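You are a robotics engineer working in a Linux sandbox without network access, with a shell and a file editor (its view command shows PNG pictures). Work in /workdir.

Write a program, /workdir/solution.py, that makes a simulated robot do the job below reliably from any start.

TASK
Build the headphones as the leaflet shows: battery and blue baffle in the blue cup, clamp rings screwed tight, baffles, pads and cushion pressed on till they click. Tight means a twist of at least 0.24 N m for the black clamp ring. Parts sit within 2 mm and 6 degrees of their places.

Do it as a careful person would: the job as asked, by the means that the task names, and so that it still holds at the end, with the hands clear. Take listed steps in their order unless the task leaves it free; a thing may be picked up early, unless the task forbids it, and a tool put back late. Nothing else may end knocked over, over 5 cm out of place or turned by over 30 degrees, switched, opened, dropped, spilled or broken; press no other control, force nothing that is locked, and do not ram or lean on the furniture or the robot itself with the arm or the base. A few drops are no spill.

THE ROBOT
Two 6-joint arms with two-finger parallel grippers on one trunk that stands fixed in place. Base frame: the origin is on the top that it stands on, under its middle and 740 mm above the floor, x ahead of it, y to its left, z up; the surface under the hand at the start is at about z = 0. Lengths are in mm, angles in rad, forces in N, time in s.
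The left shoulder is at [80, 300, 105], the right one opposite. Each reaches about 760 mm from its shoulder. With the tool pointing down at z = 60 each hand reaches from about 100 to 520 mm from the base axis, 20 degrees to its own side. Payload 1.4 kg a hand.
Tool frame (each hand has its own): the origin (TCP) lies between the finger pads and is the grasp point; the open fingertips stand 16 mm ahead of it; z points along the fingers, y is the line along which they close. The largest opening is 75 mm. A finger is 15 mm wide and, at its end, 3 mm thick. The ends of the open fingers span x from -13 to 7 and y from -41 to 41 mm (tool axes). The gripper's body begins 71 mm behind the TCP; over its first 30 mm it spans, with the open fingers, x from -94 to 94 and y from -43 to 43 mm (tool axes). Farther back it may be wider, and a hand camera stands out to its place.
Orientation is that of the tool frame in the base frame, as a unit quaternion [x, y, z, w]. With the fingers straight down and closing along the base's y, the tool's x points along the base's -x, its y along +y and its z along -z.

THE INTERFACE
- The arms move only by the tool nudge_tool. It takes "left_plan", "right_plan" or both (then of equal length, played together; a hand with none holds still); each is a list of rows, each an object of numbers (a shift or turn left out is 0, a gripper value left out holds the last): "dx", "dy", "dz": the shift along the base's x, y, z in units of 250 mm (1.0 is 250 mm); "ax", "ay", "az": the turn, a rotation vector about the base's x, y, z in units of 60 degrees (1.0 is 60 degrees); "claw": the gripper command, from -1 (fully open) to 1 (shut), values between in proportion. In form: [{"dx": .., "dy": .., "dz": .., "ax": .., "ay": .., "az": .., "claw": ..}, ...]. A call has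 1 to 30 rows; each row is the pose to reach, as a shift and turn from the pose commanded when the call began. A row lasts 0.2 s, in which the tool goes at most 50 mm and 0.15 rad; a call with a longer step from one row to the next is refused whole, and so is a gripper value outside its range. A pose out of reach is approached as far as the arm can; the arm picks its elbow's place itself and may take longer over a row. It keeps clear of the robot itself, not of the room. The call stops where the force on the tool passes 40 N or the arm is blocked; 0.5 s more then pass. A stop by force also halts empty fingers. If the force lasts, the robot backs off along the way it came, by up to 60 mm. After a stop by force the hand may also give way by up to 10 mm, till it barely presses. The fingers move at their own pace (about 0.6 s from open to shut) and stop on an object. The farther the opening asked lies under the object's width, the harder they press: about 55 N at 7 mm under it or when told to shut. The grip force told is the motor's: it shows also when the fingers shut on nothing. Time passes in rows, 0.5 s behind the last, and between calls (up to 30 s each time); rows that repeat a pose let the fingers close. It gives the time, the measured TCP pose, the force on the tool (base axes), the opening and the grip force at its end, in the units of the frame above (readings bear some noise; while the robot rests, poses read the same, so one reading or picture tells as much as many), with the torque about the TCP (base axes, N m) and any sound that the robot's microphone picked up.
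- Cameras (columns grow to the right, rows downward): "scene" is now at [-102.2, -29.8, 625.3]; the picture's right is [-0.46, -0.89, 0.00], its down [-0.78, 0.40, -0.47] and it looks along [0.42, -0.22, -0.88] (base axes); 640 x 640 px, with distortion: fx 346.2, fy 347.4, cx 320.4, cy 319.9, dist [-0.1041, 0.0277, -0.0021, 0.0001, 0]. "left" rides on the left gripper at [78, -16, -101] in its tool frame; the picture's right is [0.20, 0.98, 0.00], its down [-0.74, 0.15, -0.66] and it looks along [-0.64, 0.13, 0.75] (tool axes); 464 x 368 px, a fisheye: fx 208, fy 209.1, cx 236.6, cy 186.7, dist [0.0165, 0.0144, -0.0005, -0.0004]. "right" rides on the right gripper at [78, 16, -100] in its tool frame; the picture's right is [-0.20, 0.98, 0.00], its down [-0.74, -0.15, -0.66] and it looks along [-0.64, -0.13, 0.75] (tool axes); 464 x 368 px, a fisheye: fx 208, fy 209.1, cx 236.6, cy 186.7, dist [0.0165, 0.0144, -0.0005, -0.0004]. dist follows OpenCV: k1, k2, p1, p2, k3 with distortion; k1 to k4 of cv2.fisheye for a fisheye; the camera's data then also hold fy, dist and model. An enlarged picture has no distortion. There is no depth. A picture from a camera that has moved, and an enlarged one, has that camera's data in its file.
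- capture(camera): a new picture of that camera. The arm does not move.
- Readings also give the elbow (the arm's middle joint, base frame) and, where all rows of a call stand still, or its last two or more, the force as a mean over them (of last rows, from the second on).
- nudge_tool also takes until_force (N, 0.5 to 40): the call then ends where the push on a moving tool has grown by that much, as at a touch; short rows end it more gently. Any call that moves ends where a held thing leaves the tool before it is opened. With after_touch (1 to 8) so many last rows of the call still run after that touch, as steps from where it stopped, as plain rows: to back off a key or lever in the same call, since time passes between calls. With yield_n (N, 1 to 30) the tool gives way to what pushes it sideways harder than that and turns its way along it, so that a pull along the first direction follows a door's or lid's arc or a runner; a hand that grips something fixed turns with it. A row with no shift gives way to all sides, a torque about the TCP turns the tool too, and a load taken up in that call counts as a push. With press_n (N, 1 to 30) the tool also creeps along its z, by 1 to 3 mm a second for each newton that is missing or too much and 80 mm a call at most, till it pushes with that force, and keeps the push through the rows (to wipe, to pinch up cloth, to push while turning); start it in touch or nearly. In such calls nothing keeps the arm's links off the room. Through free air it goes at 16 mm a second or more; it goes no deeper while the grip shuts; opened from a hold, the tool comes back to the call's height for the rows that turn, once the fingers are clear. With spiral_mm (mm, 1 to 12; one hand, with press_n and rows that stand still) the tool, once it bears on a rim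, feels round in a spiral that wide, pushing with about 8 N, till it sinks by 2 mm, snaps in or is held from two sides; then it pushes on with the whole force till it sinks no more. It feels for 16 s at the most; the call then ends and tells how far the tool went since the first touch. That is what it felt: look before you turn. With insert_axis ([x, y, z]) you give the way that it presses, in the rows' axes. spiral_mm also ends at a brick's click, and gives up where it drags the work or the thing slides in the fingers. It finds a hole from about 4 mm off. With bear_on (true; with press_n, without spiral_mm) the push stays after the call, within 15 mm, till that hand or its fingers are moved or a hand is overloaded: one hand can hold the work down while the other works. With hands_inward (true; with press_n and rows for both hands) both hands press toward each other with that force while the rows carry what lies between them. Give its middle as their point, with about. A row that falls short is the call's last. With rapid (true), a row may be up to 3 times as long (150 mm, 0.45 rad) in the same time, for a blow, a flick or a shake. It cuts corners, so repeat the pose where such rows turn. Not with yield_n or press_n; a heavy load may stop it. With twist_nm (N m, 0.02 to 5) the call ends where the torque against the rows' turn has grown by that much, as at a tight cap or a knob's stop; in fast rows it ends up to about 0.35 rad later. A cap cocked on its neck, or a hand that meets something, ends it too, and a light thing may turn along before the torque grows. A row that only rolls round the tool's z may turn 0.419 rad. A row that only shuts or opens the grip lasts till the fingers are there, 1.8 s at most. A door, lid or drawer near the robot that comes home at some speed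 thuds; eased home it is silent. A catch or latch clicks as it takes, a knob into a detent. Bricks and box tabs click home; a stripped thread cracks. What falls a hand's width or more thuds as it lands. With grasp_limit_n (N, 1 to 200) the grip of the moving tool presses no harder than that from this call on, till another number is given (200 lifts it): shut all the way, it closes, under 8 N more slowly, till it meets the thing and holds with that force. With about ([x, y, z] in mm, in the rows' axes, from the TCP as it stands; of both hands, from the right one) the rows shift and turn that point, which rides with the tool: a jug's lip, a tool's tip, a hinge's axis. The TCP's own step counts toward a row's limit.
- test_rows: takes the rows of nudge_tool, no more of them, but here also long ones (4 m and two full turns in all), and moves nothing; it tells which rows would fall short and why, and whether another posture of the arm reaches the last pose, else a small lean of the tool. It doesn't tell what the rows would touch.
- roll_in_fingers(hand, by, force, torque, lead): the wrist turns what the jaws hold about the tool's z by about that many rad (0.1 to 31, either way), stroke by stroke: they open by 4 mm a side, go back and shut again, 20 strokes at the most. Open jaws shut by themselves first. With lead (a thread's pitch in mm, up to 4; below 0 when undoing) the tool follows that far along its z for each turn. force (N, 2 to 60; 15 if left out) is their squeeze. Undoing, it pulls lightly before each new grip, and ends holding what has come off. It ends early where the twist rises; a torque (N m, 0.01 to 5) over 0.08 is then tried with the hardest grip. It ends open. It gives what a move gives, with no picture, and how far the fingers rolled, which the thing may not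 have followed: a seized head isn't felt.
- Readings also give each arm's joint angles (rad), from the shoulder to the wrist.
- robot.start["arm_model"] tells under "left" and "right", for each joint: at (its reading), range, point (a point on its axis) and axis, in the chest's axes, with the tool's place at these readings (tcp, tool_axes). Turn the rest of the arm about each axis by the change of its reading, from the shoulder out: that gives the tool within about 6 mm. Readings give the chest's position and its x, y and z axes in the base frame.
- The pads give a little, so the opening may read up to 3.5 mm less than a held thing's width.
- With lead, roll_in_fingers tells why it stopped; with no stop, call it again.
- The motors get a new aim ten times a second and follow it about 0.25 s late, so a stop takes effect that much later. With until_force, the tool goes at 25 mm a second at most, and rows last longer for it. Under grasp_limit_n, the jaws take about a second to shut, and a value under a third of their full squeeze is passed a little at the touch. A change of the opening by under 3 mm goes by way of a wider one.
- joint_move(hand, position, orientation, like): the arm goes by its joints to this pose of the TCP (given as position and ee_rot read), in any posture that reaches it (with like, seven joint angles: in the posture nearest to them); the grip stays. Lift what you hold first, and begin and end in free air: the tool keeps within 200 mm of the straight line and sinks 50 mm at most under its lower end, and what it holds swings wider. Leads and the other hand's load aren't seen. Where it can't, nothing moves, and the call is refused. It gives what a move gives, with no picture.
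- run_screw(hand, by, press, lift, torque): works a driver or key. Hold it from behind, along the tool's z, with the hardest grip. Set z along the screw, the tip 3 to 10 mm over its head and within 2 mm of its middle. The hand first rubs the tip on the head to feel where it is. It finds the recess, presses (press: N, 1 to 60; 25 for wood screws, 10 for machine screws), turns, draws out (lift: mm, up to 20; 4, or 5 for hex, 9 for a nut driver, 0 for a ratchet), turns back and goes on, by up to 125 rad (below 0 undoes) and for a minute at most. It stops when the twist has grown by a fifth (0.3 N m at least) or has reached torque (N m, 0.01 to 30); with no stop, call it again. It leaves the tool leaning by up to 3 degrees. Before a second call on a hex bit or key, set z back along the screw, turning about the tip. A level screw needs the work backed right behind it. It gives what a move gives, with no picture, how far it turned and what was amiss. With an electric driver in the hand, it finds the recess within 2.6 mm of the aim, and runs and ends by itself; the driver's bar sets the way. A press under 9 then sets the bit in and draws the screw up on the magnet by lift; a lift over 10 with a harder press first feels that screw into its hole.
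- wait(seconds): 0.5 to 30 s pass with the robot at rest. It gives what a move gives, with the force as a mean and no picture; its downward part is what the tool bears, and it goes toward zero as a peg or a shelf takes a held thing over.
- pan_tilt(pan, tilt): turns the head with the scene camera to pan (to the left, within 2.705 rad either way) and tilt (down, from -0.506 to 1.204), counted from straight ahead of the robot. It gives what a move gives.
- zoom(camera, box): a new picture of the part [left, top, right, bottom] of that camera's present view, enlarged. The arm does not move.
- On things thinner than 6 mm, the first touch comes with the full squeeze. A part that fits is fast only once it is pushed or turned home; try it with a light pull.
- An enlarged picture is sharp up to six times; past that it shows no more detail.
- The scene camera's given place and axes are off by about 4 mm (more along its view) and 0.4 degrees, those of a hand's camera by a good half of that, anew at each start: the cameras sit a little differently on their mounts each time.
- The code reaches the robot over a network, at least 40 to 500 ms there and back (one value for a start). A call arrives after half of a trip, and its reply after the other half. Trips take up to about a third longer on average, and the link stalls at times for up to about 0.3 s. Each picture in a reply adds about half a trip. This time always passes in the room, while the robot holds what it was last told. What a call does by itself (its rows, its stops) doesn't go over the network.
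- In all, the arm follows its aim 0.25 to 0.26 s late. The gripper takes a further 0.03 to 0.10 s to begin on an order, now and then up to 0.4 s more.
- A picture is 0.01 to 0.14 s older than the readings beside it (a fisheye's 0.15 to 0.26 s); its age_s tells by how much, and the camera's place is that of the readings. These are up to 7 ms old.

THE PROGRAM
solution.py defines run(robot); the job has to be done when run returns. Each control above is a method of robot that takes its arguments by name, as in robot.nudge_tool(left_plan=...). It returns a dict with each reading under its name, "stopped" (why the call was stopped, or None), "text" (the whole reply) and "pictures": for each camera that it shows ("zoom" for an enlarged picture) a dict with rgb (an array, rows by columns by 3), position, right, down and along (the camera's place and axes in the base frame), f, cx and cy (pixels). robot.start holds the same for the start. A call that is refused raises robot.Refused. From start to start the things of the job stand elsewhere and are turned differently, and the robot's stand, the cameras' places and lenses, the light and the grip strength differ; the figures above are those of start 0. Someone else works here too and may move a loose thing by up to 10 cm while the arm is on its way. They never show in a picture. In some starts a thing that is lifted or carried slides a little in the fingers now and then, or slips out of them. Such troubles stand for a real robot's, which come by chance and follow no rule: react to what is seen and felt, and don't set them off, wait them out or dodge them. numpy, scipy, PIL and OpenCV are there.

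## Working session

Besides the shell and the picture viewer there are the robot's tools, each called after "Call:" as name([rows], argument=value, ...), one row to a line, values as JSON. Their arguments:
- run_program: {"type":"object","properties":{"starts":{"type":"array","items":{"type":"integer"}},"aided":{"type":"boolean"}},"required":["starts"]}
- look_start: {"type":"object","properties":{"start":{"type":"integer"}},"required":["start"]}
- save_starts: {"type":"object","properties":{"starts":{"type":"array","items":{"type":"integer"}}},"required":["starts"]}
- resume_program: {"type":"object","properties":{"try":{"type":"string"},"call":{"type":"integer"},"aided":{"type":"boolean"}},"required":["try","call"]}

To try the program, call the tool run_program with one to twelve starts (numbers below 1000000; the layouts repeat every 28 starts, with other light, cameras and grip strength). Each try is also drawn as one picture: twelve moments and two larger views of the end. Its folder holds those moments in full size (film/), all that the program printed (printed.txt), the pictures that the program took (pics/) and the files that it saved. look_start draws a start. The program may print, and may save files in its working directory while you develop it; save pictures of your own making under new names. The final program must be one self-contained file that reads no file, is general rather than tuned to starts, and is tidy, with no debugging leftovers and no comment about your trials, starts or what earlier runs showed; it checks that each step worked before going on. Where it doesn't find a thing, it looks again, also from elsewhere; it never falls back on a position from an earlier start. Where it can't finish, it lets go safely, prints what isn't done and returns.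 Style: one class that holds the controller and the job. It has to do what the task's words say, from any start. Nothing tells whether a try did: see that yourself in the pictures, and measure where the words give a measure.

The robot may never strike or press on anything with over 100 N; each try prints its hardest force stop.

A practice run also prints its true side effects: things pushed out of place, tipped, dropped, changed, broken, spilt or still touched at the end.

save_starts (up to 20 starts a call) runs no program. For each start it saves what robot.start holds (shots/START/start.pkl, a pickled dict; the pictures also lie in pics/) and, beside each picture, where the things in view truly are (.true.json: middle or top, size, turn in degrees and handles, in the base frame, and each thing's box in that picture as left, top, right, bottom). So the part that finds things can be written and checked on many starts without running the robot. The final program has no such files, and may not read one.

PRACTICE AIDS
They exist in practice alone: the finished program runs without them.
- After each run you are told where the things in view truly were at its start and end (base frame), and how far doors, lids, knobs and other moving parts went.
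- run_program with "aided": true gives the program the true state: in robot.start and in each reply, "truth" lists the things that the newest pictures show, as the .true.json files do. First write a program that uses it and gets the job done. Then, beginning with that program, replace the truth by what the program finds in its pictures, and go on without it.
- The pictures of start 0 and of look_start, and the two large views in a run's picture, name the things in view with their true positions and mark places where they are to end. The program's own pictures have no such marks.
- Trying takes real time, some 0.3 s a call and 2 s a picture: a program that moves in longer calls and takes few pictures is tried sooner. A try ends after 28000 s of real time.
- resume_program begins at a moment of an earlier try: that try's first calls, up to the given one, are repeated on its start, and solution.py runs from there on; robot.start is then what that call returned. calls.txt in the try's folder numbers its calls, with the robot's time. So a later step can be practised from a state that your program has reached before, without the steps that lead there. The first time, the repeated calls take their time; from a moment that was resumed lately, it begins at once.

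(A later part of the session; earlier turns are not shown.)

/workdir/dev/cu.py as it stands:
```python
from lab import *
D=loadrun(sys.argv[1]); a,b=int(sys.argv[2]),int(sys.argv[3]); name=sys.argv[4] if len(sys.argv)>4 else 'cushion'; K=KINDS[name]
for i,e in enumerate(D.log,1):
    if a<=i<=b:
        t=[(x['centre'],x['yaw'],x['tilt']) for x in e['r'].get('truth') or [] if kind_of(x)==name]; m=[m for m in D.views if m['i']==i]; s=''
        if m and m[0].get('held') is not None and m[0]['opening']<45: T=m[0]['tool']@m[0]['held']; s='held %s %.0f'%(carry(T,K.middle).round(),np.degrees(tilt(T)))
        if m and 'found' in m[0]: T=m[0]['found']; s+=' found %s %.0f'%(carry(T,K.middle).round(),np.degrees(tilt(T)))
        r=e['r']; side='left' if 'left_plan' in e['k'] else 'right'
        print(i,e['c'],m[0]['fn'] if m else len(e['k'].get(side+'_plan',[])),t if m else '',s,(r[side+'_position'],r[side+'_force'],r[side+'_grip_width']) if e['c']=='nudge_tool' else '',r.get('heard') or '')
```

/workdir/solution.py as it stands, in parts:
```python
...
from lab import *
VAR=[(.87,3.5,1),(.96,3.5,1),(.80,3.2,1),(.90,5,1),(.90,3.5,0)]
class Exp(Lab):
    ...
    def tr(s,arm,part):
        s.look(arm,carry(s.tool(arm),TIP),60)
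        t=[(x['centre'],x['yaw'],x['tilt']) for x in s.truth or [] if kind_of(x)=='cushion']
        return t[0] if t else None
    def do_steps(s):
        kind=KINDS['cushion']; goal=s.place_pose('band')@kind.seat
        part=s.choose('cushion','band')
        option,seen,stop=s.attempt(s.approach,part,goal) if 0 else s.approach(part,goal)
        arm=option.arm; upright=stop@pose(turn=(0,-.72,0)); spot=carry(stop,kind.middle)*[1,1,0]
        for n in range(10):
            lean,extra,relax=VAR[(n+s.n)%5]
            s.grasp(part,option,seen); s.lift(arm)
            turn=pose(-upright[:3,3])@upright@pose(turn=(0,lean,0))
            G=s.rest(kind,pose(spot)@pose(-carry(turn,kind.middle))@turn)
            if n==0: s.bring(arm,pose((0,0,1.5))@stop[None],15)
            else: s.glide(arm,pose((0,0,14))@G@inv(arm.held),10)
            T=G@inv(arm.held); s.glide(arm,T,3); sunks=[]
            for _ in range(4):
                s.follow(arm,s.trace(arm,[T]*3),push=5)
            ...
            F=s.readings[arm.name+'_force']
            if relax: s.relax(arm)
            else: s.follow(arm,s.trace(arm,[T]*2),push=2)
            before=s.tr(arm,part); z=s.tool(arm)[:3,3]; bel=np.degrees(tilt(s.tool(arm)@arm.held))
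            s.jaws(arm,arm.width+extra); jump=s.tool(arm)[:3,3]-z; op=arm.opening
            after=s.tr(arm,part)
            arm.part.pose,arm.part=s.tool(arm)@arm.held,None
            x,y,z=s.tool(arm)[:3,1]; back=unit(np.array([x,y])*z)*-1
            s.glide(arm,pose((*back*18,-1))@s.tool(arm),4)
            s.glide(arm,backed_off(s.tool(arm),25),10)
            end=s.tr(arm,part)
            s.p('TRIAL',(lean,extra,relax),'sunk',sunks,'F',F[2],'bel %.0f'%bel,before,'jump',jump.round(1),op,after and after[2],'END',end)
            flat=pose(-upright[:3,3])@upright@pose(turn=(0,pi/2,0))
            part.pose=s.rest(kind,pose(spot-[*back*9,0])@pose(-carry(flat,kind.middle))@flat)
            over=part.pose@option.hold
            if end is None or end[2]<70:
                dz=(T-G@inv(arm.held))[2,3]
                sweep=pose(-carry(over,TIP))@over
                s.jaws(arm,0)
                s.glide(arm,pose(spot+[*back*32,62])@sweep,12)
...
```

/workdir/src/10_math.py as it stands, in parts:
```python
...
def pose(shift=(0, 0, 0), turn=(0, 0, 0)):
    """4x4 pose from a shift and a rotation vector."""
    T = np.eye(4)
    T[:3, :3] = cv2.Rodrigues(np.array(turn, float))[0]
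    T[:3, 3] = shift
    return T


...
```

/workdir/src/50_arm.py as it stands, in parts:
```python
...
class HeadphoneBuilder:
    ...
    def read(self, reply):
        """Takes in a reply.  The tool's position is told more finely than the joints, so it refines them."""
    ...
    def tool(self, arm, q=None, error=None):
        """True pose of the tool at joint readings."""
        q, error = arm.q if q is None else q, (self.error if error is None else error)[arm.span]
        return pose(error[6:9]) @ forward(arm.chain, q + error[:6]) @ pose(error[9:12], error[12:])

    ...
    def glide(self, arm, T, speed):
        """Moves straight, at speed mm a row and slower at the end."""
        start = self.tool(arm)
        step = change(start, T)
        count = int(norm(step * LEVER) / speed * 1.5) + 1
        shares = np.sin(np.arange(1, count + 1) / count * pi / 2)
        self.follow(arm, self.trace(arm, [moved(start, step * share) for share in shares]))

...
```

Call:
run_program(starts=[86,110,98,101,105], aided=true)

```text
start 86: the program ran to its end; ended at 557 s after 289 calls; force stops 0; side effects: none; picture: runs/035_start86/film.png
truly, at the start (base frame, mm): pouch battery middle [228.0, 215.0, 17.0], turned -86.0 degrees; radio module middle [376.0, -297.0, 17.0], turned 75.0 degrees; felt disc middle [159.0, 228.0, 4.0], turned 141.0 degrees; gold driver middle [321.0, 276.0, 20.0], turned -94.0 degrees; steel grille middle [308.0, 353.0, 19.0], turned -90.0 degrees; felt disc middle [59.0, -142.0, 4.0], turned -51.0 degrees; gold driver middle [454.0, -211.0, 20.0], turned -102.0 degrees; steel grille middle [308.0, -223.0, 19.0], turned -90.0 degrees; blue baffle middle [171.0, 39.0, 14.0], turned -140.0 degrees; black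 clamp ring middle [429.0, 387.0, 20.0], turned -70.0 degrees; brown ear pad middle [424.0, 269.0, 27.0], turned 31.0 degrees; red baffle middle [234.0, -137.0, 18.0], turned -11.0 degrees; black clamp ring middle [537.0, -204.0, 14.0], turned -144.0 degrees; brown ear pad middle [481.0, -348.0, 23.0], turned -147.0 degrees; headband cushion middle [332.0, -354.0, 20.0], turned -128.0 degrees; headphone frame middle [358.0, 65.0, 28.0], turned -90.0 degrees
truly, at the end (base frame, mm): pouch battery middle [228.0, 215.0, 17.0], turned -86.0 degrees; radio module middle [376.0, -297.0, 17.0], turned 75.0 degrees; felt disc middle [159.0, 228.0, 4.0], turned 141.0 degrees; gold driver middle [321.0, 276.0, 20.0], turned -94.0 degrees; felt disc middle [59.0, -142.0, 4.0], turned -51.0 degrees; gold driver middle [454.0, -211.0, 20.0], turned -102.0 degrees; steel grille middle [308.0, -223.0, 19.0], turned -90.0 degrees; blue baffle middle [171.0, 39.0, 14.0], turned -140.0 degrees; brown ear pad middle [424.0, 269.0, 27.0], turned 31.0 degrees; red baffle middle [234.0, -137.0, 18.0], turned -11.0 degrees; black clamp ring middle [537.0, -204.0, 14.0], turned -144.0 degrees; brown ear pad middle [481.0, -348.0, 23.0], turned -147.0 degrees; headband cushion middle [332.0, -128.0, 27.0], turned 48.0 degrees; headphone frame middle [358.0, 65.0, 28.0], turned -90.0 degrees; grey work board middle [350.0, 65.0, 16.0], turned -90.0 degrees
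The headphones are built.

start 110: the program ran to its end; ended at 261 s after 118 calls; force stops 0; side effects: none; picture: runs/035_start110/film.png
truly, at the start (base frame, mm): pouch battery middle [228.0, 315.0, 17.0], turned -86.0 degrees; radio module middle [234.0, -56.0, 17.0], turned -123.0 degrees; felt disc middle [284.0, 538.0, 16.0], turned 35.0 degrees; gold driver middle [136.0, 442.0, 8.0], turned 49.0 degrees; steel grille middle [308.0, 453.0, 19.0], turned -90.0 degrees; felt disc middle [61.0, -116.0, 4.0], turned -57.0 degrees; gold driver middle [354.0, -228.0, 20.0], turned -65.0 degrees; steel grille middle [308.0, -123.0, 19.0], turned -90.0 degrees; blue baffle middle [308.0, 333.0, 18.0], turned 90.0 degrees; black clamp ring middle [180.0, 542.0, 16.0], turned -36.0 degrees; brown ear pad middle [435.0, 461.0, 27.0], turned 99.0 degrees; red baffle middle [242.0, -227.0, 18.0], turned -138.0 degrees; black clamp ring middle [165.0, -49.0, 14.0], turned 169.0 degrees; brown ear pad middle [137.0, 47.0, 15.0], turned -7.0 degrees; headband cushion middle [514.0, -245.0, 17.0], turned -128.0 degrees; headphone frame middle [358.0, 165.0, 28.0], turned -90.0 degrees
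truly, at the end (base frame, mm): radio module middle [234.0, -56.0, 17.0], turned -123.0 degrees; felt disc middle [284.0, 538.0, 16.0], turned 35.0 degrees; steel grille middle [308.0, 453.0, 19.0], turned -90.0 degrees; gold driver middle [354.0, -228.0, 20.0], turned -65.0 degrees; steel grille middle [308.0, -123.0, 19.0], turned -90.0 degrees; blue baffle middle [308.0, 333.0, 18.0], turned 90.0 degrees; black clamp ring middle [180.0, 542.0, 16.0], turned -36.0 degrees; brown ear pad middle [435.0, 461.0, 27.0], turned 99.0 degrees; red baffle middle [242.0, -227.0, 18.0], turned -138.0 degrees; black clamp ring middle [165.0, -49.0, 14.0], turned 169.0 degrees; brown ear pad middle [137.0, 47.0, 15.0], turned -7.0 degrees; headband cushion middle [430.0, -8.0, 27.0], turned -48.0 degrees; headphone frame middle [358.0, 165.0, 28.0], turned -90.0 degrees
Gave up, as the cushion has moved.  Not done: battery (blue), module (red), felt (red), felt (blue), blue baffle (blue), red baffle (red), driver (red), driver (blue), grille (blue), grille (red), ring (red), screw (red), ring (blue), screw (blue), pad (blue), pad (red), cushion (band)

start 98: the program ran to its end; ended at 472 s after 313 calls; force stops 0; side effects: none; picture: runs/035_start98/film.png
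truly, at the start (base frame, mm): pouch battery middle [228.0, 215.0, 17.0], turned -86.0 degrees; radio module middle [188.0, -102.0, 16.0], turned -36.0 degrees; gold driver middle [412.0, 457.0, 20.0], turned -13.0 degrees; steel grille middle [308.0, 353.0, 19.0], turned -90.0 degrees; felt disc middle [210.0, -337.0, 15.0], turned 13.0 degrees; gold driver middle [152.0, 56.0, 8.0], turned 76.0 degrees; steel grille middle [308.0, -223.0, 19.0], turned -90.0 degrees; blue baffle middle [95.0, 161.0, 6.0], turned -179.0 degrees; black clamp ring middle [450.0, 369.0, 20.0], turned -21.0 degrees; brown ear pad middle [407.0, 263.0, 27.0], turned 17.0 degrees; red baffle middle [318.0, -123.0, 18.0], turned -90.0 degrees; black clamp ring middle [320.0, -287.0, 20.0], turned 175.0 degrees; brown ear pad middle [571.0, -273.0, 15.0], turned -39.0 degrees; headband cushion middle [375.0, -352.0, 21.0], turned 124.0 degrees; headphone frame middle [358.0, 65.0, 28.0], turned -90.0 degrees; grey work board middle [350.0, 65.0, 16.0], turned -90.0 degrees
truly, at the end (base frame, mm): pouch battery middle [228.0, 215.0, 17.0], turned -86.0 degrees; felt disc middle [134.0, 402.0, 4.0], turned -99.0 degrees; gold driver middle [412.0, 457.0, 20.0], turned -13.0 degrees; steel grille middle [308.0, 353.0, 19.0], turned -90.0 degrees; felt disc middle [210.0, -337.0, 15.0], turned 13.0 degrees; steel grille middle [308.0, -223.0, 19.0], turned -90.0 degrees; black clamp ring middle [450.0, 369.0, 20.0], turned -21.0 degrees; brown ear pad middle [407.0, 263.0, 27.0], turned 17.0 degrees; red baffle middle [318.0, -123.0, 18.0], turned -90.0 degrees; black clamp ring middle [320.0, -287.0, 20.0], turned 175.0 degrees; brown ear pad middle [571.0, -273.0, 15.0], turned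 -39.0 degrees; headband cushion middle [428.0, -202.0, 27.0], turned -138.0 degrees; headphone frame middle [358.0, 65.0, 28.0], turned -90.0 degrees; grey work board middle [350.0, 65.0, 16.0], turned -90.0 degrees
The headphones are built.

start 101: the program ran to its end; ended at 558 s after 300 calls; force stops 0; side effects: none; picture: runs/035_start101/film.png
truly, at the start (base frame, mm): pouch battery middle [178.0, -135.0, 17.0], turned -86.0 degrees; felt disc middle [420.0, 15.0, 16.0], turned -25.0 degrees; gold driver middle [369.0, 84.0, 20.0], turned -179.0 degrees; steel grille middle [258.0, 3.0, 19.0], turned -90.0 degrees; felt disc middle [146.0, -662.0, 16.0], turned -123.0 degrees; gold driver middle [108.0, -459.0, 8.0], turned 2.0 degrees; steel grille middle [258.0, -573.0, 19.0], turned -90.0 degrees; blue baffle middle [271.0, -83.0, 18.0], turned 71.0 degrees; black clamp ring middle [239.0, 102.0, 20.0], turned 46.0 degrees; brown ear pad middle [387.0, -78.0, 27.0], turned 92.0 degrees; red baffle middle [48.0, -566.0, 6.0], turned 15.0 degrees; black clamp ring middle [356.0, -449.0, 20.0], turned 19.0 degrees; brown ear pad middle [282.0, -698.0, 24.0], turned -57.0 degrees; headband cushion middle [480.0, -553.0, 20.0], turned 13.0 degrees; grey work board middle [300.0, -285.0, 16.0], turned -90.0 degrees; headphone frame middle [308.0, -285.0, 28.0], turned -90.0 degrees
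truly, at the end (base frame, mm): pouch battery middle [178.0, -135.0, 17.0], turned -86.0 degrees; radio module middle [122.0, -398.0, 11.0], turned -128.0 degrees; felt disc middle [146.0, -662.0, 16.0], turned -123.0 degrees; gold driver middle [108.0, -459.0, 8.0], turned 2.0 degrees; steel grille middle [258.0, -573.0, 19.0], turned -90.0 degrees; blue baffle middle [271.0, -83.0, 18.0], turned 71.0 degrees; brown ear pad middle [387.0, -78.0, 27.0], turned 92.0 degrees; red baffle middle [48.0, -566.0, 6.0], turned 15.0 degrees; black clamp ring middle [356.0, -449.0, 20.0], turned 19.0 degrees; brown ear pad middle [282.0, -698.0, 24.0], turned -57.0 degrees; headband cushion middle [268.0, -469.0, 27.0], turned -3.0 degrees; headphone frame middle [308.0, -285.0, 28.0], turned -90.0 degrees; grey work board middle [300.0, -285.0, 16.0], turned -90.0 degrees
The headphones are built.

start 105: the program ran to its end; ended at 459 s after 314 calls; force stops 0; side effects: none; picture: runs/035_start105/film.png
truly, at the start (base frame, mm): pouch battery middle [228.0, 15.0, 17.0], turned -86.0 degrees; radio module middle [136.0, -364.0, 5.0], turned -129.0 degrees; felt disc middle [200.0, -49.0, 16.0], turned -65.0 degrees; gold driver middle [174.0, 66.0, 10.0], turned 75.0 degrees; steel grille middle [308.0, 153.0, 19.0], turned -90.0 degrees; felt disc middle [243.0, -485.0, 16.0], turned 119.0 degrees; gold driver middle [173.0, -518.0, 10.0], turned -67.0 degrees; steel grille middle [308.0, -423.0, 19.0], turned -90.0 degrees; blue baffle middle [90.0, -165.0, 6.0], turned 91.0 degrees; black clamp ring middle [199.0, 240.0, 20.0], turned -78.0 degrees; brown ear pad middle [408.0, 210.0, 27.0], turned 157.0 degrees; red baffle middle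 [318.0, -323.0, 18.0], turned -90.0 degrees; black clamp ring middle [560.0, -454.0, 8.0], turned -169.0 degrees; brown ear pad middle [438.0, -385.0, 27.0], turned 145.0 degrees; headband cushion middle [329.0, -554.0, 20.0], turned 96.0 degrees; headphone frame middle [358.0, -135.0, 28.0], turned -90.0 degrees
truly, at the end (base frame, mm): radio module middle [136.0, -364.0, 5.0], turned -129.0 degrees; steel grille middle [308.0, 153.0, 19.0], turned -90.0 degrees; felt disc middle [243.0, -485.0, 16.0], turned 119.0 degrees; gold driver middle [173.0, -518.0, 10.0], turned -67.0 degrees; steel grille middle [308.0, -423.0, 19.0], turned -90.0 degrees; blue baffle middle [90.0, -165.0, 6.0], turned 91.0 degrees; brown ear pad middle [408.0, 210.0, 27.0], turned 157.0 degrees; red baffle middle [318.0, -323.0, 18.0], turned -90.0 degrees; black clamp ring middle [560.0, -454.0, 8.0], turned -169.0 degrees; brown ear pad middle [438.0, -385.0, 27.0], turned 145.0 degrees; headband cushion middle [324.0, 56.0, 27.0], turned -130.0 degrees; headphone frame middle [358.0, -135.0, 28.0], turned -90.0 degrees
The headphones are built.
```

```bash
cd /workdir; for s in 86 110 98 101 105; do echo == $s; grep "TRIAL\|not topp\|SETB\|FAILED" runs/035_start$s/log.txt | sed 's/np.float64//g; s/\.0,/,/g; s/\.0)/)/g; s/\.0]/]/g; s/  */ /g; s/[()]//g; s/TRIAL//' | cut -c1-170; done
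```

```text
== 86
[82 198]  0.96, 3.5, 1 sunk [6.6, 1.6, 0.2] F 6.7 bel 56 [343, -140, 29], 44, 57 jump [-0.1 0.7 0.9] 34.0 47 END [333, -132, 27], 48, 90
[103 234]  0.8, 3.2, 1 sunk [6.8, 1] F 6.4 bel 47 [345, -136, 28], 44, 47 jump [-1.3 1.5 2.5] 33.7 90 END [337, -124, 27], 43, 90
[125 272]  0.9, 5, 1 sunk [6.3, 1.3] F 6.9 bel 53 [346, -138, 28], 44, 53 jump [0.3 0.5 0.6] 36.2 45 END [338, -131, 27], 48, 90
[145 305]  0.9, 3.5, 0 sunk [6.8, 0.2] F 5.0 bel 52 [343, -137, 28], 44, 52 jump [-0.4 0.8 -1.7] 35.2 44 END [351, -145, 28], 40, 0
[172 352]  0.87, 3.5, 1 sunk [6.7, 0.6] F 4.8 bel 51 [343, -137, 28], 44, 51 jump [-0.2 0. 0.2] 35.0 45 END [334, -130, 27], 48, 90
[194 388]  0.96, 3.5, 1 sunk [6.5, 0.8] F 4.5 bel 56 [342, -137, 28], 44, 56 jump [0. 0. 0.] 35.0 48 END [333, -131, 27], 47, 90
[216 426]  0.8, 3.2, 1 sunk [6.4, 0.7] F 5.2 bel 46 [344, -136, 28], 43, 46 jump [-0.2 1.4 2.3] 34.1 90 END [336, -123, 27], 41, 90
[236 461]  0.9, 5, 1 sunk [6.6, 0.7] F 5.2 bel 52 [342, -137, 28], 44, 52 jump [0.8 0.9 0.6] 35.8 46 END [343, -139, 28], 43, 44
[261 505]  0.9, 3.5, 0 sunk [6.6, 0.7] F 5.3 bel 52 [343, -137, 28], 44, 52 jump [-1.4 1.1 -1.3] 34.8 44 END [334, -128, 27], 45, 90
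[281 539]  0.87, 3.5, 1 sunk [6.7, 0.7] F 4.2 bel 50 [342, -136, 28], 44, 50 jump [0.7 1.2 0.5] 34.9 44 END [332, -128, 27], 48, 90
== 110
[100 225]  0.87, 3.5, 1 sunk [3.3, 0.3] F 6.4 bel 50 [419, -17, 28], -45, 50 jump [1.1 1.8 2.1] 35.1 90 END [430, -8, 27], -48, 90
[108 238] SETBACK no way back for the right arm []
[111 244] SETBACK no way back for the right arm []
== 98
[82 138]  0.9, 5, 1 sunk [1.6, 0.4] F 6.0 bel 52 [418, -190, 28], -134, 52 jump [ 0.4 -0.2 0.6] 35.9 46 END [416, -189, 28], -134, 44
[108 175]  0.9, 3.5, 0 sunk [1.5] F 4.9 bel 52 [419, -190, 28], -134, 52 jump [ 0. -0.5 -2.4] 33.9 44 END [408, -180, 28], -133, 0
[133 210]  0.87, 3.5, 1 sunk [1.1] F 4.0 bel 50 [419, -190, 28], -134, 50 jump [ 1. -0.7 1.3] 34.3 48 END [430, -197, 27], -127, 90
[155 241]  0.96, 3.5, 1 sunk [1.5, 0.3] F 7.3 bel 55 [418, -192, 28], -134, 55 jump [ 0.2 -0.2 0.6] 34.2 45 END [409, -183, 28], -133, 0
[181 279]  0.8, 3.2, 1 sunk [1] F 6.1 bel 46 [420, -191, 28], -134, 46 jump [ 1.2 -0. 0.6] 34.1 90 END [432, -199, 27], -133, 90
[202 308]  0.9, 5, 1 sunk [1.5, 0.2] F 6.2 bel 52 [419, -192, 28], -134, 52 jump [ 0.3 -0.4 -0.2] 36.0 44 END [408, -181, 28], -132, 0
[228 346]  0.9, 3.5, 0 sunk [1.4] F 4.6 bel 52 [418, -191, 28], -134, 52 jump [ 0.1 0.5 -2.1] 35.0 44 END [408, -181, 28], -135, 0
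[254 383]  0.87, 3.5, 1 sunk [1.3] F 6.6 bel 50 [418, -191, 28], -134, 50 jump [ 0.2 0.1 -0.1] 34.9 44 END [408, -181, 28], -133, 0
[280 419]  0.96, 3.5, 1 sunk [1.4] F 5.8 bel 55 [418, -191, 28], -134, 55 jump [-0.1 0.5 -0.4] 34.0 46 END [407, -181, 28], -132, 0
[305 456]  0.8, 3.2, 1 sunk [1.1] F 5.3 bel 46 [419, -191, 28], -134, 46 jump [ 1.2 -0.2 1.1] 33.9 90 END [428, -202, 27], -138, 90
== 101
[81 181]  0.96, 3.5, 1 sunk [-1.7, -0.2] F 4.6 bel 55 [267, -487, 28], -1, 54 jump [0.2 0.4 2. ] 35.1 90 END [266, -475, 27], 1, 90
[103 218]  0.8, 3.2, 1 sunk [-2.3, -0.2] F 5.8 bel 45 [267, -484, 28], 0, 44 jump [0.8 1. 2.2] 34.0 90 END [268, -468, 27], -3, 90
[125 256]  0.9, 5, 1 sunk [-1.9, -0.3] F 4.8 bel 51 [267, -484, 28], -1, 49 jump [0.3 1.1 1.4] 35.9 44 END [269, -471, 27], -3, 90
[147 293]  0.9, 3.5, 0 sunk [-1.8, -0.3] F 4.8 bel 52 [267, -484, 28], 0, 49 jump [-1.3 -0.9 -0.9] 34.9 44 END [268, -486, 28], 0, 44
[173 337]  0.87, 3.5, 1 sunk [-1.9, 0] F 4.4 bel 49 [267, -483, 28], -1, 48 jump [1.2 0.5 2.2] 34.8 90 END [268, -470, 27], -4, 90
[195 373]  0.96, 3.5, 1 sunk [-1.6, -0.1] F 4.1 bel 54 [267, -483, 28], 0, 53 jump [0.1 0.4 0.1] 34.9 46 END [268, -472, 27], -3, 90
[217 410]  0.8, 3.2, 1 sunk [-2.1, -0.1] F 6.2 bel 45 [266, -482, 28], 0, 43 jump [ 0.3 -0.5 1.4] 33.9 90 END [268, -467, 27], -3, 90
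[238 445]  0.9, 5, 1 sunk [-1.8, -0.3] F 4.4 bel 51 [267, -483, 28], 0, 49 jump [0.2 0.6 1.8] 35.9 46 END [268, -484, 28], 0, 44
[265 491]  0.9, 3.5, 0 sunk [-1.7, -0.2] F 6.0 bel 51 [266, -483, 28], 0, 50 jump [-0.8 -1.2 -2.2] 35.1 45 END [267, -497, 28], 2, 0
[292 538]  0.87, 3.5, 1 sunk [-1.6, -0.3] F 4.8 bel 49 [266, -483, 28], 0, 48 jump [0.7 0.3 2. ] 35.2 45 END [268, -469, 27], -3, 90
== 105
[87 158]  0.87, 3.5, 1 sunk [-2.9, -0.3] F 4.8 bel 50 [309, 66, 28], -133, 50 jump [ 1.5 -0.7 2.4] 35.0 90 END [320, 58, 27], -133, 90
[107 184]  0.96, 3.5, 1 sunk [-3.1, -0.2] F 4.5 bel 55 [314, 62, 28], -134, 54 jump [ 0.1 -0.1 -0. ] 34.8 48 END [312, 65, 28], -137, 44
[134 219]  0.8, 3.2, 1 sunk [-3.5, -0.1] F 4.2 bel 45 [315, 62, 28], -134, 45 jump [ 1.3 -0.9 2.5] 33.9 90 END [326, 54, 27], -131, 90
[156 247]  0.9, 5, 1 sunk [-3.4, -0.4] F 4.3 bel 51 [314, 63, 28], -134, 51 jump [ 1.3 -1.1 1.3] 36.1 49 END [312, 63, 28], -134, 44
[183 281]  0.9, 3.5, 0 sunk [-3.2, -0.3] F 3.7 bel 51 [314, 63, 28], -134, 51 jump [-0.4 0. -0.2] 35.0 44 END [312, 63, 28], -134, 44
[210 316]  0.87, 3.5, 1 sunk [-3.1, -0.3] F 3.4 bel 49 [314, 63, 28], -134, 49 jump [ 0.2 -0.3 0.9] 34.7 46 END [324, 56, 27], -130, 90
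[232 343]  0.96, 3.5, 1 sunk [-3.4, 0] F 3.6 bel 55 [315, 62, 28], -134, 54 jump [-0.4 0. -0.1] 34.9 45 END [314, 64, 28], -134, 44
[259 378]  0.8, 3.2, 1 sunk [-3.4, -0.4] F 5.6 bel 45 [315, 63, 28], -134, 45 jump [ 0.6 -1.2 2.4] 33.7 90 END [327, 54, 27], -131, 90
[279 405]  0.9, 5, 1 sunk [-3.4, -0.1] F 4.2 bel 51 [315, 63, 28], -134, 51 jump [ 0.2 -0.3 1.2] 35.7 47 END [312, 63, 28], -135, 44
[305 439]  0.9, 3.5, 0 sunk [-3.1, -0.4] F 3.9 bel 52 [314, 62, 28], -134, 51 jump [-0.4 0.1 -0. ] 34.8 44 END [324, 56, 27], -130, 90
```

```bash
cd /workdir; export PYTHONPATH=$PYTHONPATH:dev; tail -n 16 runs/035_start110/log.txt | cut -c1-260; python3 dev/cu.py 035_start110 100 118 | cut -c1-150
```

```text
[43 68]  fix c red True 0.93 361 [ 0.3  0.5 -0.8] 0.3 F [ 0.2 -0.3  0.1]
[74 173] survey 12 views; missing {'pad': 1} []
[80 187]  see cushion right 0.63 [  8.1   3.5 -10.7  -1.5  -0.6  -0.7] tilt 97 dz -10.6
[80 187]  option right cost 13.5 pick 4.3 pitch 1.57 at [ 509. -242.   23.] stop [413. -10.   9.]
[82 195]  see cushion right 0.92 [ -0.7   2.2 -10.8  -0.1  -0.1   0.2] tilt 97 dz -12.1
[88 204]  held 0.74 [-1.1 -0.1  0.2  0.1 -0.7  0.2] 30.0
[100 225] TRIAL (0.87, 3.5, 1) sunk [np.float64(3.3), np.float64(0.3)] F 6.4 bel 50 ([419.0, -17.0, 28.0], -45.0, 50) jump [1.1 1.8 2.1] 35.1 90 END ([430.0, -8.0, 27.0], -48.0, 90)
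[103 231]  see cushion right 0.87 [ 3.3  2.8 -3.1  4.3  3.4 -2.1] tilt 89 dz -3.4
[105 234]  see cushion right 0.89 [ 9.4  3.8 14.9  2.6 -4.4 -0.4] tilt 85 dz 15.8
[107 237]   ! nudge_tool None {'right hand out of reach, approached as far as the arm can': 'row 2 (row 2: joint 4 at its end (1 is at the shoulder); short by 9.0 mm and 0.0 rad)'}
[108 238] STEP withdraw cpu 80
[108 238] SETBACK no way back for the right arm []
[110 243]   ! nudge_tool None {'right hand out of reach, approached as far as the arm can': 'row 2 (row 2: joint 4 at its end (1 is at the shoulder); short by 9.0 mm and 0.0 rad)'}
[111 244] SETBACK no way back for the right arm []
[113 248]   ! nudge_tool None {'right hand out of reach, approached as far as the arm can': 'row 2 (row 2: joint 4 at its end (1 is at the shoulder); short by 8.0 mm and 0.0 rad)'}
[117 258] END cpu 83 [('battery', 'blue')]
100 zoom tr [([430.0, -8.0, 27.0], -48.0, 90)] held [391. -32.  41.] 50  
101 nudge_tool 1   ([396.0, -49.6, 51.1], [1.6, 1.1, -0.5], 40.9) 
102 nudge_tool 17   ([481.2, 20.5, 94.2], [-3.5, -1.7, -0.3], 40.9) 
103 zoom see [([430.0, -8.0, 27.0], -48.0, 90)] held [474.  36.  77.] 74 found [427.   1.  24.] 89  
104 nudge_tool 10   ([511.0, 31.9, 83.6], [-2.3, -1.3, 2.3], 40.9) 
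105 zoom see [([430.0, -8.0, 27.0], -48.0, 90)] held [503.  48.  67.] 69 found [435.   5.  43.] 85  
106 nudge_tool 1   ([508.0, 30.6, 76.7], [-1.6, -1.0, 0.8], 48.9) 
107 nudge_tool 5   ([507.7, 30.7, 79.8], [0.5, -0.5, 0.3], 48.9) 
108 joint_move 0    
109 nudge_tool 1   ([507.6, 31.3, 83.3], [-0.6, -1.5, 1.4], 56.9) 
110 nudge_tool 5   ([505.9, 30.3, 83.3], [1.0, 0.3, -2.0], 56.9) 
111 joint_move 0    
112 nudge_tool 1   ([504.6, 29.8, 74.8], [0.5, 0.6, -0.7], 64.9) 
113 nudge_tool 5   ([504.0, 29.3, 89.8], [-0.4, -0.5, -1.0], 64.9) 
114 joint_move 0    
115 test_rows 18    
116 nudge_tool 30   ([294.5, -266.6, 125.4], [-1.1, 0.0, 0.0], 64.9) 
117 nudge_tool 2   ([288.0, -269.6, 125.0], [2.8, 0.3, 0.4], 64.9) 
```

```bash
cd /workdir; python3 - <<'EOF'
s=open('solution.py').read()
s=s.replace("VAR=[(.87,3.5,1),(.96,3.5,1),(.80,3.2,1),(.90,5,1),(.90,3.5,0)]","VAR=[(.96,8,1,25),(.96,8,0,25),(.96,8,0,5),(1.,11,0,15),(.92,6,0,35)]")
s=s.replace("lean,extra,relax=","lean,extra,relax,up=").replace("(lean,extra,relax)","(lean,extra,relax,up)")
s=s.replace("s.glide(arm,pose((*back*18,-1))@s.tool(arm),4)","s.glide(arm,pose((*back*14*np.cos(np.radians(up)),14*np.sin(np.radians(up))))@s.tool(arm),4); mid=s.tr(arm,part)")
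s=s.replace("after and after[2],'END',end","after and after[2],mid and mid[2],'END',end and end[2]")
s=s.replace("'sunk',sunks,'F',F[2],'bel %.0f'%bel,before","before and before[2]")
open('solution.py','w').write(s)
EOF
grep -n TRIAL solution.py
```

```text
39:            s.p('TRIAL',(lean,extra,relax,up),before and before[2],'jump',jump.round(1),op,after and after[2],mid and mid[2],'END',end and end[2])
```

Call:
run_program(starts=[86,95,98,101,105], aided=true)

```text
start 86: the program ran to its end; ended at 618 s after 340 calls; force stops 0; side effects: none; picture: runs/036_start86/film.png
truly, at the start (base frame, mm): pouch battery middle [228.0, 215.0, 17.0], turned -86.0 degrees; radio module middle [376.0, -297.0, 17.0], turned 75.0 degrees; felt disc middle [159.0, 228.0, 4.0], turned 141.0 degrees; gold driver middle [321.0, 276.0, 20.0], turned -94.0 degrees; steel grille middle [308.0, 353.0, 19.0], turned -90.0 degrees; felt disc middle [59.0, -142.0, 4.0], turned -51.0 degrees; gold driver middle [454.0, -211.0, 20.0], turned -102.0 degrees; steel grille middle [308.0, -223.0, 19.0], turned -90.0 degrees; blue baffle middle [171.0, 39.0, 14.0], turned -140.0 degrees; black clamp ring middle [429.0, 387.0, 20.0], turned -70.0 degrees; brown ear pad middle [424.0, 269.0, 27.0], turned 31.0 degrees; red baffle middle [234.0, -137.0, 18.0], turned -11.0 degrees; black clamp ring middle [537.0, -204.0, 14.0], turned -144.0 degrees; brown ear pad middle [481.0, -348.0, 23.0], turned -147.0 degrees; headband cushion middle [332.0, -354.0, 20.0], turned -128.0 degrees; headphone frame middle [358.0, 65.0, 28.0], turned -90.0 degrees
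truly, at the end (base frame, mm): pouch battery middle [228.0, 215.0, 17.0], turned -86.0 degrees; radio module middle [376.0, -297.0, 17.0], turned 75.0 degrees; felt disc middle [159.0, 228.0, 4.0], turned 141.0 degrees; gold driver middle [321.0, 276.0, 20.0], turned -94.0 degrees; felt disc middle [59.0, -142.0, 4.0], turned -51.0 degrees; gold driver middle [454.0, -211.0, 20.0], turned -102.0 degrees; steel grille middle [308.0, -223.0, 19.0], turned -90.0 degrees; blue baffle middle [171.0, 39.0, 14.0], turned -140.0 degrees; brown ear pad middle [424.0, 269.0, 27.0], turned 31.0 degrees; red baffle middle [234.0, -137.0, 18.0], turned -11.0 degrees; black clamp ring middle [537.0, -204.0, 14.0], turned -144.0 degrees; brown ear pad middle [481.0, -348.0, 23.0], turned -147.0 degrees; headband cushion middle [331.0, -127.0, 27.0], turned 47.0 degrees; headphone frame middle [358.0, 65.0, 28.0], turned -90.0 degrees; grey work board middle [350.0, 65.0, 16.0], turned -90.0 degrees
The headphones are built.

start 95: the program ran to its end; ended at 497 s after 280 calls; force stops 0; side effects: none; picture: runs/036_start95/film.png
truly, at the start (base frame, mm): pouch battery middle [228.0, -85.0, 17.0], turned -86.0 degrees; radio module middle [422.0, -529.0, 17.0], turned -116.0 degrees; felt disc middle [181.0, -322.0, 12.0], turned -71.0 degrees; gold driver middle [132.0, -171.0, 8.0], turned -10.0 degrees; steel grille middle [308.0, 53.0, 19.0], turned -90.0 degrees; felt disc middle [232.0, -461.0, 16.0], turned -90.0 degrees; gold driver middle [228.0, -607.0, 20.0], turned 5.0 degrees; steel grille middle [308.0, -523.0, 19.0], turned -90.0 degrees; blue baffle middle [264.0, 160.0, 18.0], turned -9.0 degrees; black clamp ring middle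 [182.0, 48.0, 17.0], turned -93.0 degrees; brown ear pad middle [457.0, -31.0, 27.0], turned 5.0 degrees; red baffle middle [345.0, -429.0, 18.0], turned -154.0 degrees; black clamp ring middle [149.0, -532.0, 8.0], turned 41.0 degrees; brown ear pad middle [365.0, -648.0, 24.0], turned -1.0 degrees; headband cushion middle [540.0, -599.0, 17.0], turned 9.0 degrees; headphone frame middle [358.0, -235.0, 28.0], turned -90.0 degrees
truly, at the end (base frame, mm): pouch battery middle [228.0, -85.0, 17.0], turned -86.0 degrees; radio module middle [422.0, -529.0, 17.0], turned -116.0 degrees; felt disc middle [181.0, -322.0, 12.0], turned -71.0 degrees; gold driver middle [132.0, -171.0, 8.0], turned -10.0 degrees; steel grille middle [308.0, 53.0, 19.0], turned -90.0 degrees; felt disc middle [232.0, -461.0, 16.0], turned -90.0 degrees; gold driver middle [228.0, -607.0, 20.0], turned 5.0 degrees; steel grille middle [308.0, -523.0, 19.0], turned -90.0 degrees; brown ear pad middle [457.0, -31.0, 27.0], turned 5.0 degrees; red baffle middle [345.0, -429.0, 18.0], turned -154.0 degrees; black clamp ring middle [149.0, -532.0, 8.0], turned 41.0 degrees; brown ear pad middle [365.0, -648.0, 24.0], turned -1.0 degrees; headband cushion middle [324.0, -31.0, 27.0], turned 52.0 degrees; headphone frame middle [358.0, -235.0, 28.0], turned -90.0 degrees; grey work board middle [350.0, -235.0, 16.0], turned -90.0 degrees
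Gave up, as the right arm stopped short: stopped in row 5 (right hand): the held thing left the tool; the commanded pose is now the measured one.  Not done: battery (blue), module (red), felt (red), felt (blue), blue baffle (blue), red baffle (red), driver (red), driver (blue), grille (blue), grille (red), ring (red), screw (red), ring (blue), screw (blue), pad (blue), pad (red), cushion (band)

start 98: the program ran to its end; ended at 482 s after 336 calls; force stops 0; side effects: none; picture: runs/036_start98/film.png
truly, at the start (base frame, mm): pouch battery middle [228.0, 215.0, 17.0], turned -86.0 degrees; radio module middle [188.0, -102.0, 16.0], turned -36.0 degrees; gold driver middle [412.0, 457.0, 20.0], turned -13.0 degrees; steel grille middle [308.0, 353.0, 19.0], turned -90.0 degrees; felt disc middle [210.0, -337.0, 15.0], turned 13.0 degrees; gold driver middle [152.0, 56.0, 8.0], turned 76.0 degrees; steel grille middle [308.0, -223.0, 19.0], turned -90.0 degrees; blue baffle middle [95.0, 161.0, 6.0], turned -179.0 degrees; black clamp ring middle [450.0, 369.0, 20.0], turned -21.0 degrees; brown ear pad middle [407.0, 263.0, 27.0], turned 17.0 degrees; red baffle middle [318.0, -123.0, 18.0], turned -90.0 degrees; black clamp ring middle [320.0, -287.0, 20.0], turned 175.0 degrees; brown ear pad middle [571.0, -273.0, 15.0], turned -39.0 degrees; headband cushion middle [375.0, -352.0, 21.0], turned 124.0 degrees; headphone frame middle [358.0, 65.0, 28.0], turned -90.0 degrees; grey work board middle [350.0, 65.0, 16.0], turned -90.0 degrees
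truly, at the end (base frame, mm): pouch battery middle [228.0, 215.0, 17.0], turned -86.0 degrees; felt disc middle [134.0, 402.0, 4.0], turned -99.0 degrees; gold driver middle [412.0, 457.0, 20.0], turned -13.0 degrees; steel grille middle [308.0, 353.0, 19.0], turned -90.0 degrees; felt disc middle [210.0, -337.0, 15.0], turned 13.0 degrees; steel grille middle [308.0, -223.0, 19.0], turned -90.0 degrees; black clamp ring middle [450.0, 369.0, 20.0], turned -21.0 degrees; brown ear pad middle [407.0, 263.0, 27.0], turned 17.0 degrees; red baffle middle [318.0, -123.0, 18.0], turned -90.0 degrees; black clamp ring middle [320.0, -287.0, 20.0], turned 175.0 degrees; brown ear pad middle [571.0, -273.0, 15.0], turned -39.0 degrees; headband cushion middle [425.0, -200.0, 27.0], turned -138.0 degrees; headphone frame middle [358.0, 65.0, 28.0], turned -90.0 degrees; grey work board middle [350.0, 65.0, 16.0], turned -90.0 degrees
The headphones are built.

start 101: the program ran to its end; ended at 620 s after 347 calls; force stops 0; side effects: none; picture: runs/036_start101/film.png
truly, at the start (base frame, mm): pouch battery middle [178.0, -135.0, 17.0], turned -86.0 degrees; felt disc middle [420.0, 15.0, 16.0], turned -25.0 degrees; gold driver middle [369.0, 84.0, 20.0], turned -179.0 degrees; steel grille middle [258.0, 3.0, 19.0], turned -90.0 degrees; felt disc middle [146.0, -662.0, 16.0], turned -123.0 degrees; gold driver middle [108.0, -459.0, 8.0], turned 2.0 degrees; steel grille middle [258.0, -573.0, 19.0], turned -90.0 degrees; blue baffle middle [271.0, -83.0, 18.0], turned 71.0 degrees; black clamp ring middle [239.0, 102.0, 20.0], turned 46.0 degrees; brown ear pad middle [387.0, -78.0, 27.0], turned 92.0 degrees; red baffle middle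 [48.0, -566.0, 6.0], turned 15.0 degrees; black clamp ring middle [356.0, -449.0, 20.0], turned 19.0 degrees; brown ear pad middle [282.0, -698.0, 24.0], turned -57.0 degrees; headband cushion middle [480.0, -553.0, 20.0], turned 13.0 degrees; grey work board middle [300.0, -285.0, 16.0], turned -90.0 degrees; headphone frame middle [308.0, -285.0, 28.0], turned -90.0 degrees
truly, at the end (base frame, mm): pouch battery middle [178.0, -135.0, 17.0], turned -86.0 degrees; radio module middle [122.0, -398.0, 11.0], turned -128.0 degrees; felt disc middle [146.0, -662.0, 16.0], turned -123.0 degrees; gold driver middle [108.0, -459.0, 8.0], turned 2.0 degrees; steel grille middle [258.0, -573.0, 19.0], turned -90.0 degrees; blue baffle middle [271.0, -83.0, 18.0], turned 71.0 degrees; brown ear pad middle [387.0, -78.0, 27.0], turned 92.0 degrees; red baffle middle [48.0, -566.0, 6.0], turned 15.0 degrees; black clamp ring middle [356.0, -449.0, 20.0], turned 19.0 degrees; brown ear pad middle [282.0, -698.0, 24.0], turned -57.0 degrees; headband cushion middle [263.0, -470.0, 27.0], turned 3.0 degrees; headphone frame middle [308.0, -285.0, 28.0], turned -90.0 degrees; grey work board middle [300.0, -285.0, 16.0], turned -90.0 degrees
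The headphones are built.

start 105: the program ran to its end; ended at 508 s after 356 calls; force stops 0; side effects: none; picture: runs/036_start105/film.png
truly, at the start (base frame, mm): pouch battery middle [228.0, 15.0, 17.0], turned -86.0 degrees; radio module middle [136.0, -364.0, 5.0], turned -129.0 degrees; felt disc middle [200.0, -49.0, 16.0], turned -65.0 degrees; gold driver middle [174.0, 66.0, 10.0], turned 75.0 degrees; steel grille middle [308.0, 153.0, 19.0], turned -90.0 degrees; felt disc middle [243.0, -485.0, 16.0], turned 119.0 degrees; gold driver middle [173.0, -518.0, 10.0], turned -67.0 degrees; steel grille middle [308.0, -423.0, 19.0], turned -90.0 degrees; blue baffle middle [90.0, -165.0, 6.0], turned 91.0 degrees; black clamp ring middle [199.0, 240.0, 20.0], turned -78.0 degrees; brown ear pad middle [408.0, 210.0, 27.0], turned 157.0 degrees; red baffle middle [318.0, -323.0, 18.0], turned -90.0 degrees; black clamp ring middle [560.0, -454.0, 8.0], turned -169.0 degrees; brown ear pad middle [438.0, -385.0, 27.0], turned 145.0 degrees; headband cushion middle [329.0, -554.0, 20.0], turned 96.0 degrees; headphone frame middle [358.0, -135.0, 28.0], turned -90.0 degrees
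truly, at the end (base frame, mm): radio module middle [136.0, -364.0, 5.0], turned -129.0 degrees; steel grille middle [308.0, 153.0, 19.0], turned -90.0 degrees; felt disc middle [243.0, -485.0, 16.0], turned 119.0 degrees; gold driver middle [173.0, -518.0, 10.0], turned -67.0 degrees; steel grille middle [308.0, -423.0, 19.0], turned -90.0 degrees; blue baffle middle [90.0, -165.0, 6.0], turned 91.0 degrees; brown ear pad middle [408.0, 210.0, 27.0], turned 157.0 degrees; red baffle middle [318.0, -323.0, 18.0], turned -90.0 degrees; black clamp ring middle [560.0, -454.0, 8.0], turned -169.0 degrees; brown ear pad middle [438.0, -385.0, 27.0], turned 145.0 degrees; headband cushion middle [323.0, 53.0, 27.0], turned -136.0 degrees; headphone frame middle [358.0, -135.0, 28.0], turned -90.0 degrees
The headphones are built.
```

```bash
cd /workdir; for s in 86 95 98 101 105; do grep "TRIAL\|not topp\|SETB\|FAILED" runs/036_start$s/log.txt | sed "s/np.float64//g; s/\.0,/,/g; s/\.0)/)/g; s/\.0]/]/g; s/  */ /g; s/[()]//g; s/.*TRIAL//; s/$/ s$s/" | cut -c1-170; done | sort -s -k1,4
```

```text
 0.92, 6, 0, 35 54 jump [-0.7 1.2 0. ] 37.1 46 44 END 44 s86
 0.92, 6, 0, 35 54 jump [-0. 0.3 -1.2] 37.0 44 44 END 44 s86
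 0.92, 6, 0, 35 41 jump [ 1.2 0.1 -0.5] 37.3 44 44 END 44 s95
 0.92, 6, 0, 35 53 jump [ 0.7 0.9 -0.6] 37.1 44 44 END 44 s98
 0.92, 6, 0, 35 53 jump [-0. 0.4 -0.8] 37.2 44 44 END 44 s98
 0.92, 6, 0, 35 51 jump [ 1.5 -3.2 -2.7] 37.1 44 44 END 44 s101
 0.92, 6, 0, 35 51 jump [ 0.2 -0.8 -0.6] 37.0 44 44 END 44 s101
 0.92, 6, 0, 35 52 jump [ 0.1 -0.6 0.7] 36.8 46 44 END 44 s105
 0.92, 6, 0, 35 52 jump [-0.4 0.3 -0.5] 37.1 44 44 END 44 s105
 0.96, 8, 0, 25 57 jump [ 0.1 0.5 -2.2] 38.9 44 44 END 44 s86
 0.96, 8, 0, 25 56 jump [-0.5 0.5 -0.1] 39.0 44 44 END 44 s86
 0.96, 8, 0, 25 48 jump [ 0.3 -0.4 -1.7] 38.9 44 37 END 44 s95
 0.96, 8, 0, 25 44 jump [ 1.5 1.3 -0.5] 39.1 44 32 END 44 s95
 0.96, 8, 0, 25 56 jump [ 0.2 -0.1 -1.4] 39.0 44 44 END 44 s98
 0.96, 8, 0, 25 55 jump [-0. -0.2 -1.2] 39.2 44 42 END 44 s98
 0.96, 8, 0, 25 54 jump [-1.8 0.8 -0.6] 38.8 44 44 END 44 s101
 0.96, 8, 0, 25 53 jump [ 0.3 -1.9 -0.5] 39.0 44 44 END 44 s101
 0.96, 8, 0, 25 54 jump [-0.5 0.2 -0.3] 38.8 44 44 END 44 s105
 0.96, 8, 0, 25 55 jump [-0.4 0.2 -0.3] 39.1 44 44 END 44 s105
 0.96, 8, 0, 5 56 jump [ 1.9 0.7 -1.2] 38.9 44 35 END 44 s86
 0.96, 8, 0, 5 56 jump [ 0.2 -0.5 -0.9] 39.0 44 39 END 44 s86
 0.96, 8, 0, 5 44 jump [-0.1 -0.2 -1.4] 39.2 44 28 END 90 s95
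 0.96, 8, 0, 5 44 jump [1.7 1.4 0.4] 38.5 44 30 END 90 s95
 0.96, 8, 0, 5 56 jump [0.9 0.9 0.5] 39.3 44 41 END 44 s98
 0.96, 8, 0, 5 55 jump [-0.4 -0.4 -1.7] 38.7 44 40 END 44 s98
 0.96, 8, 0, 5 54 jump [-0.6 -1.5 -1.6] 39.1 44 36 END 44 s101
 0.96, 8, 0, 5 53 jump [ 0.2 -1.3 -0.8] 38.7 44 39 END 44 s101
 0.96, 8, 0, 5 54 jump [-0.6 -0.2 -0.9] 38.7 44 41 END 44 s105
 0.96, 8, 0, 5 55 jump [-0.7 -0.1 -0.6] 38.8 44 42 END 44 s105
 0.96, 8, 1, 25 55 jump [-0.4 -0.1 -0.2] 39.0 44 44 END 44 s86
 0.96, 8, 1, 25 56 jump [-0.1 0.1 -0.1] 38.8 44 44 END 44 s86
 0.96, 8, 1, 25 40 jump [0.4 1. 2. ] 39.0 44 44 END 44 s95
 0.96, 8, 1, 25 44 jump [-0.1 0.6 1.5] 38.7 44 44 END 44 s95
 0.96, 8, 1, 25 56 jump [-0.1 0.1 -0.1] 38.9 44 44 END 44 s98
 0.96, 8, 1, 25 56 jump [-0.1 -0. -0.1] 38.8 44 44 END 44 s98
 0.96, 8, 1, 25 53 jump [-0.1 0.6 1. ] 38.7 46 44 END 44 s101
 0.96, 8, 1, 25 53 jump [0.1 0.4 0.5] 38.8 44 44 END 44 s101
 0.96, 8, 1, 25 55 jump [-0.3 -0.2 -0.5] 39.0 44 44 END 44 s105
 0.96, 8, 1, 25 54 jump [-0.5 0.3 -0.1] 39.0 44 44 END 44 s105
 1, 11, 0, 15 58 jump [-1.3 0.6 -1.7] 41.7 44 44 END 44 s86
 1, 11, 0, 15 57 jump [ 0.8 -0. -2.4] 41.8 44 44 END 44 s86
 1, 11, 0, 15 46 jump [-0.1 0.6 -1. ] 42.0 44 34 END 44 s95
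 1, 11, 0, 15 58 jump [-0.6 -0.2 -2. ] 42.0 44 42 END 44 s98
 1, 11, 0, 15 58 jump [ 0.4 0.5 -1.3] 42.2 44 44 END 44 s98
 1, 11, 0, 15 56 jump [ 0.2 -1.4 -1.6] 41.9 44 37 END 44 s101
 1, 11, 0, 15 56 jump [ 1. -2.8 -1.7] 41.9 44 39 END 44 s101
 1, 11, 0, 15 57 jump [-0.8 0.1 -1.3] 41.9 44 44 END 44 s105
 1, 11, 0, 15 56 jump [-0.9 0.9 -1.7] 41.9 44 44 END 44 s105
```

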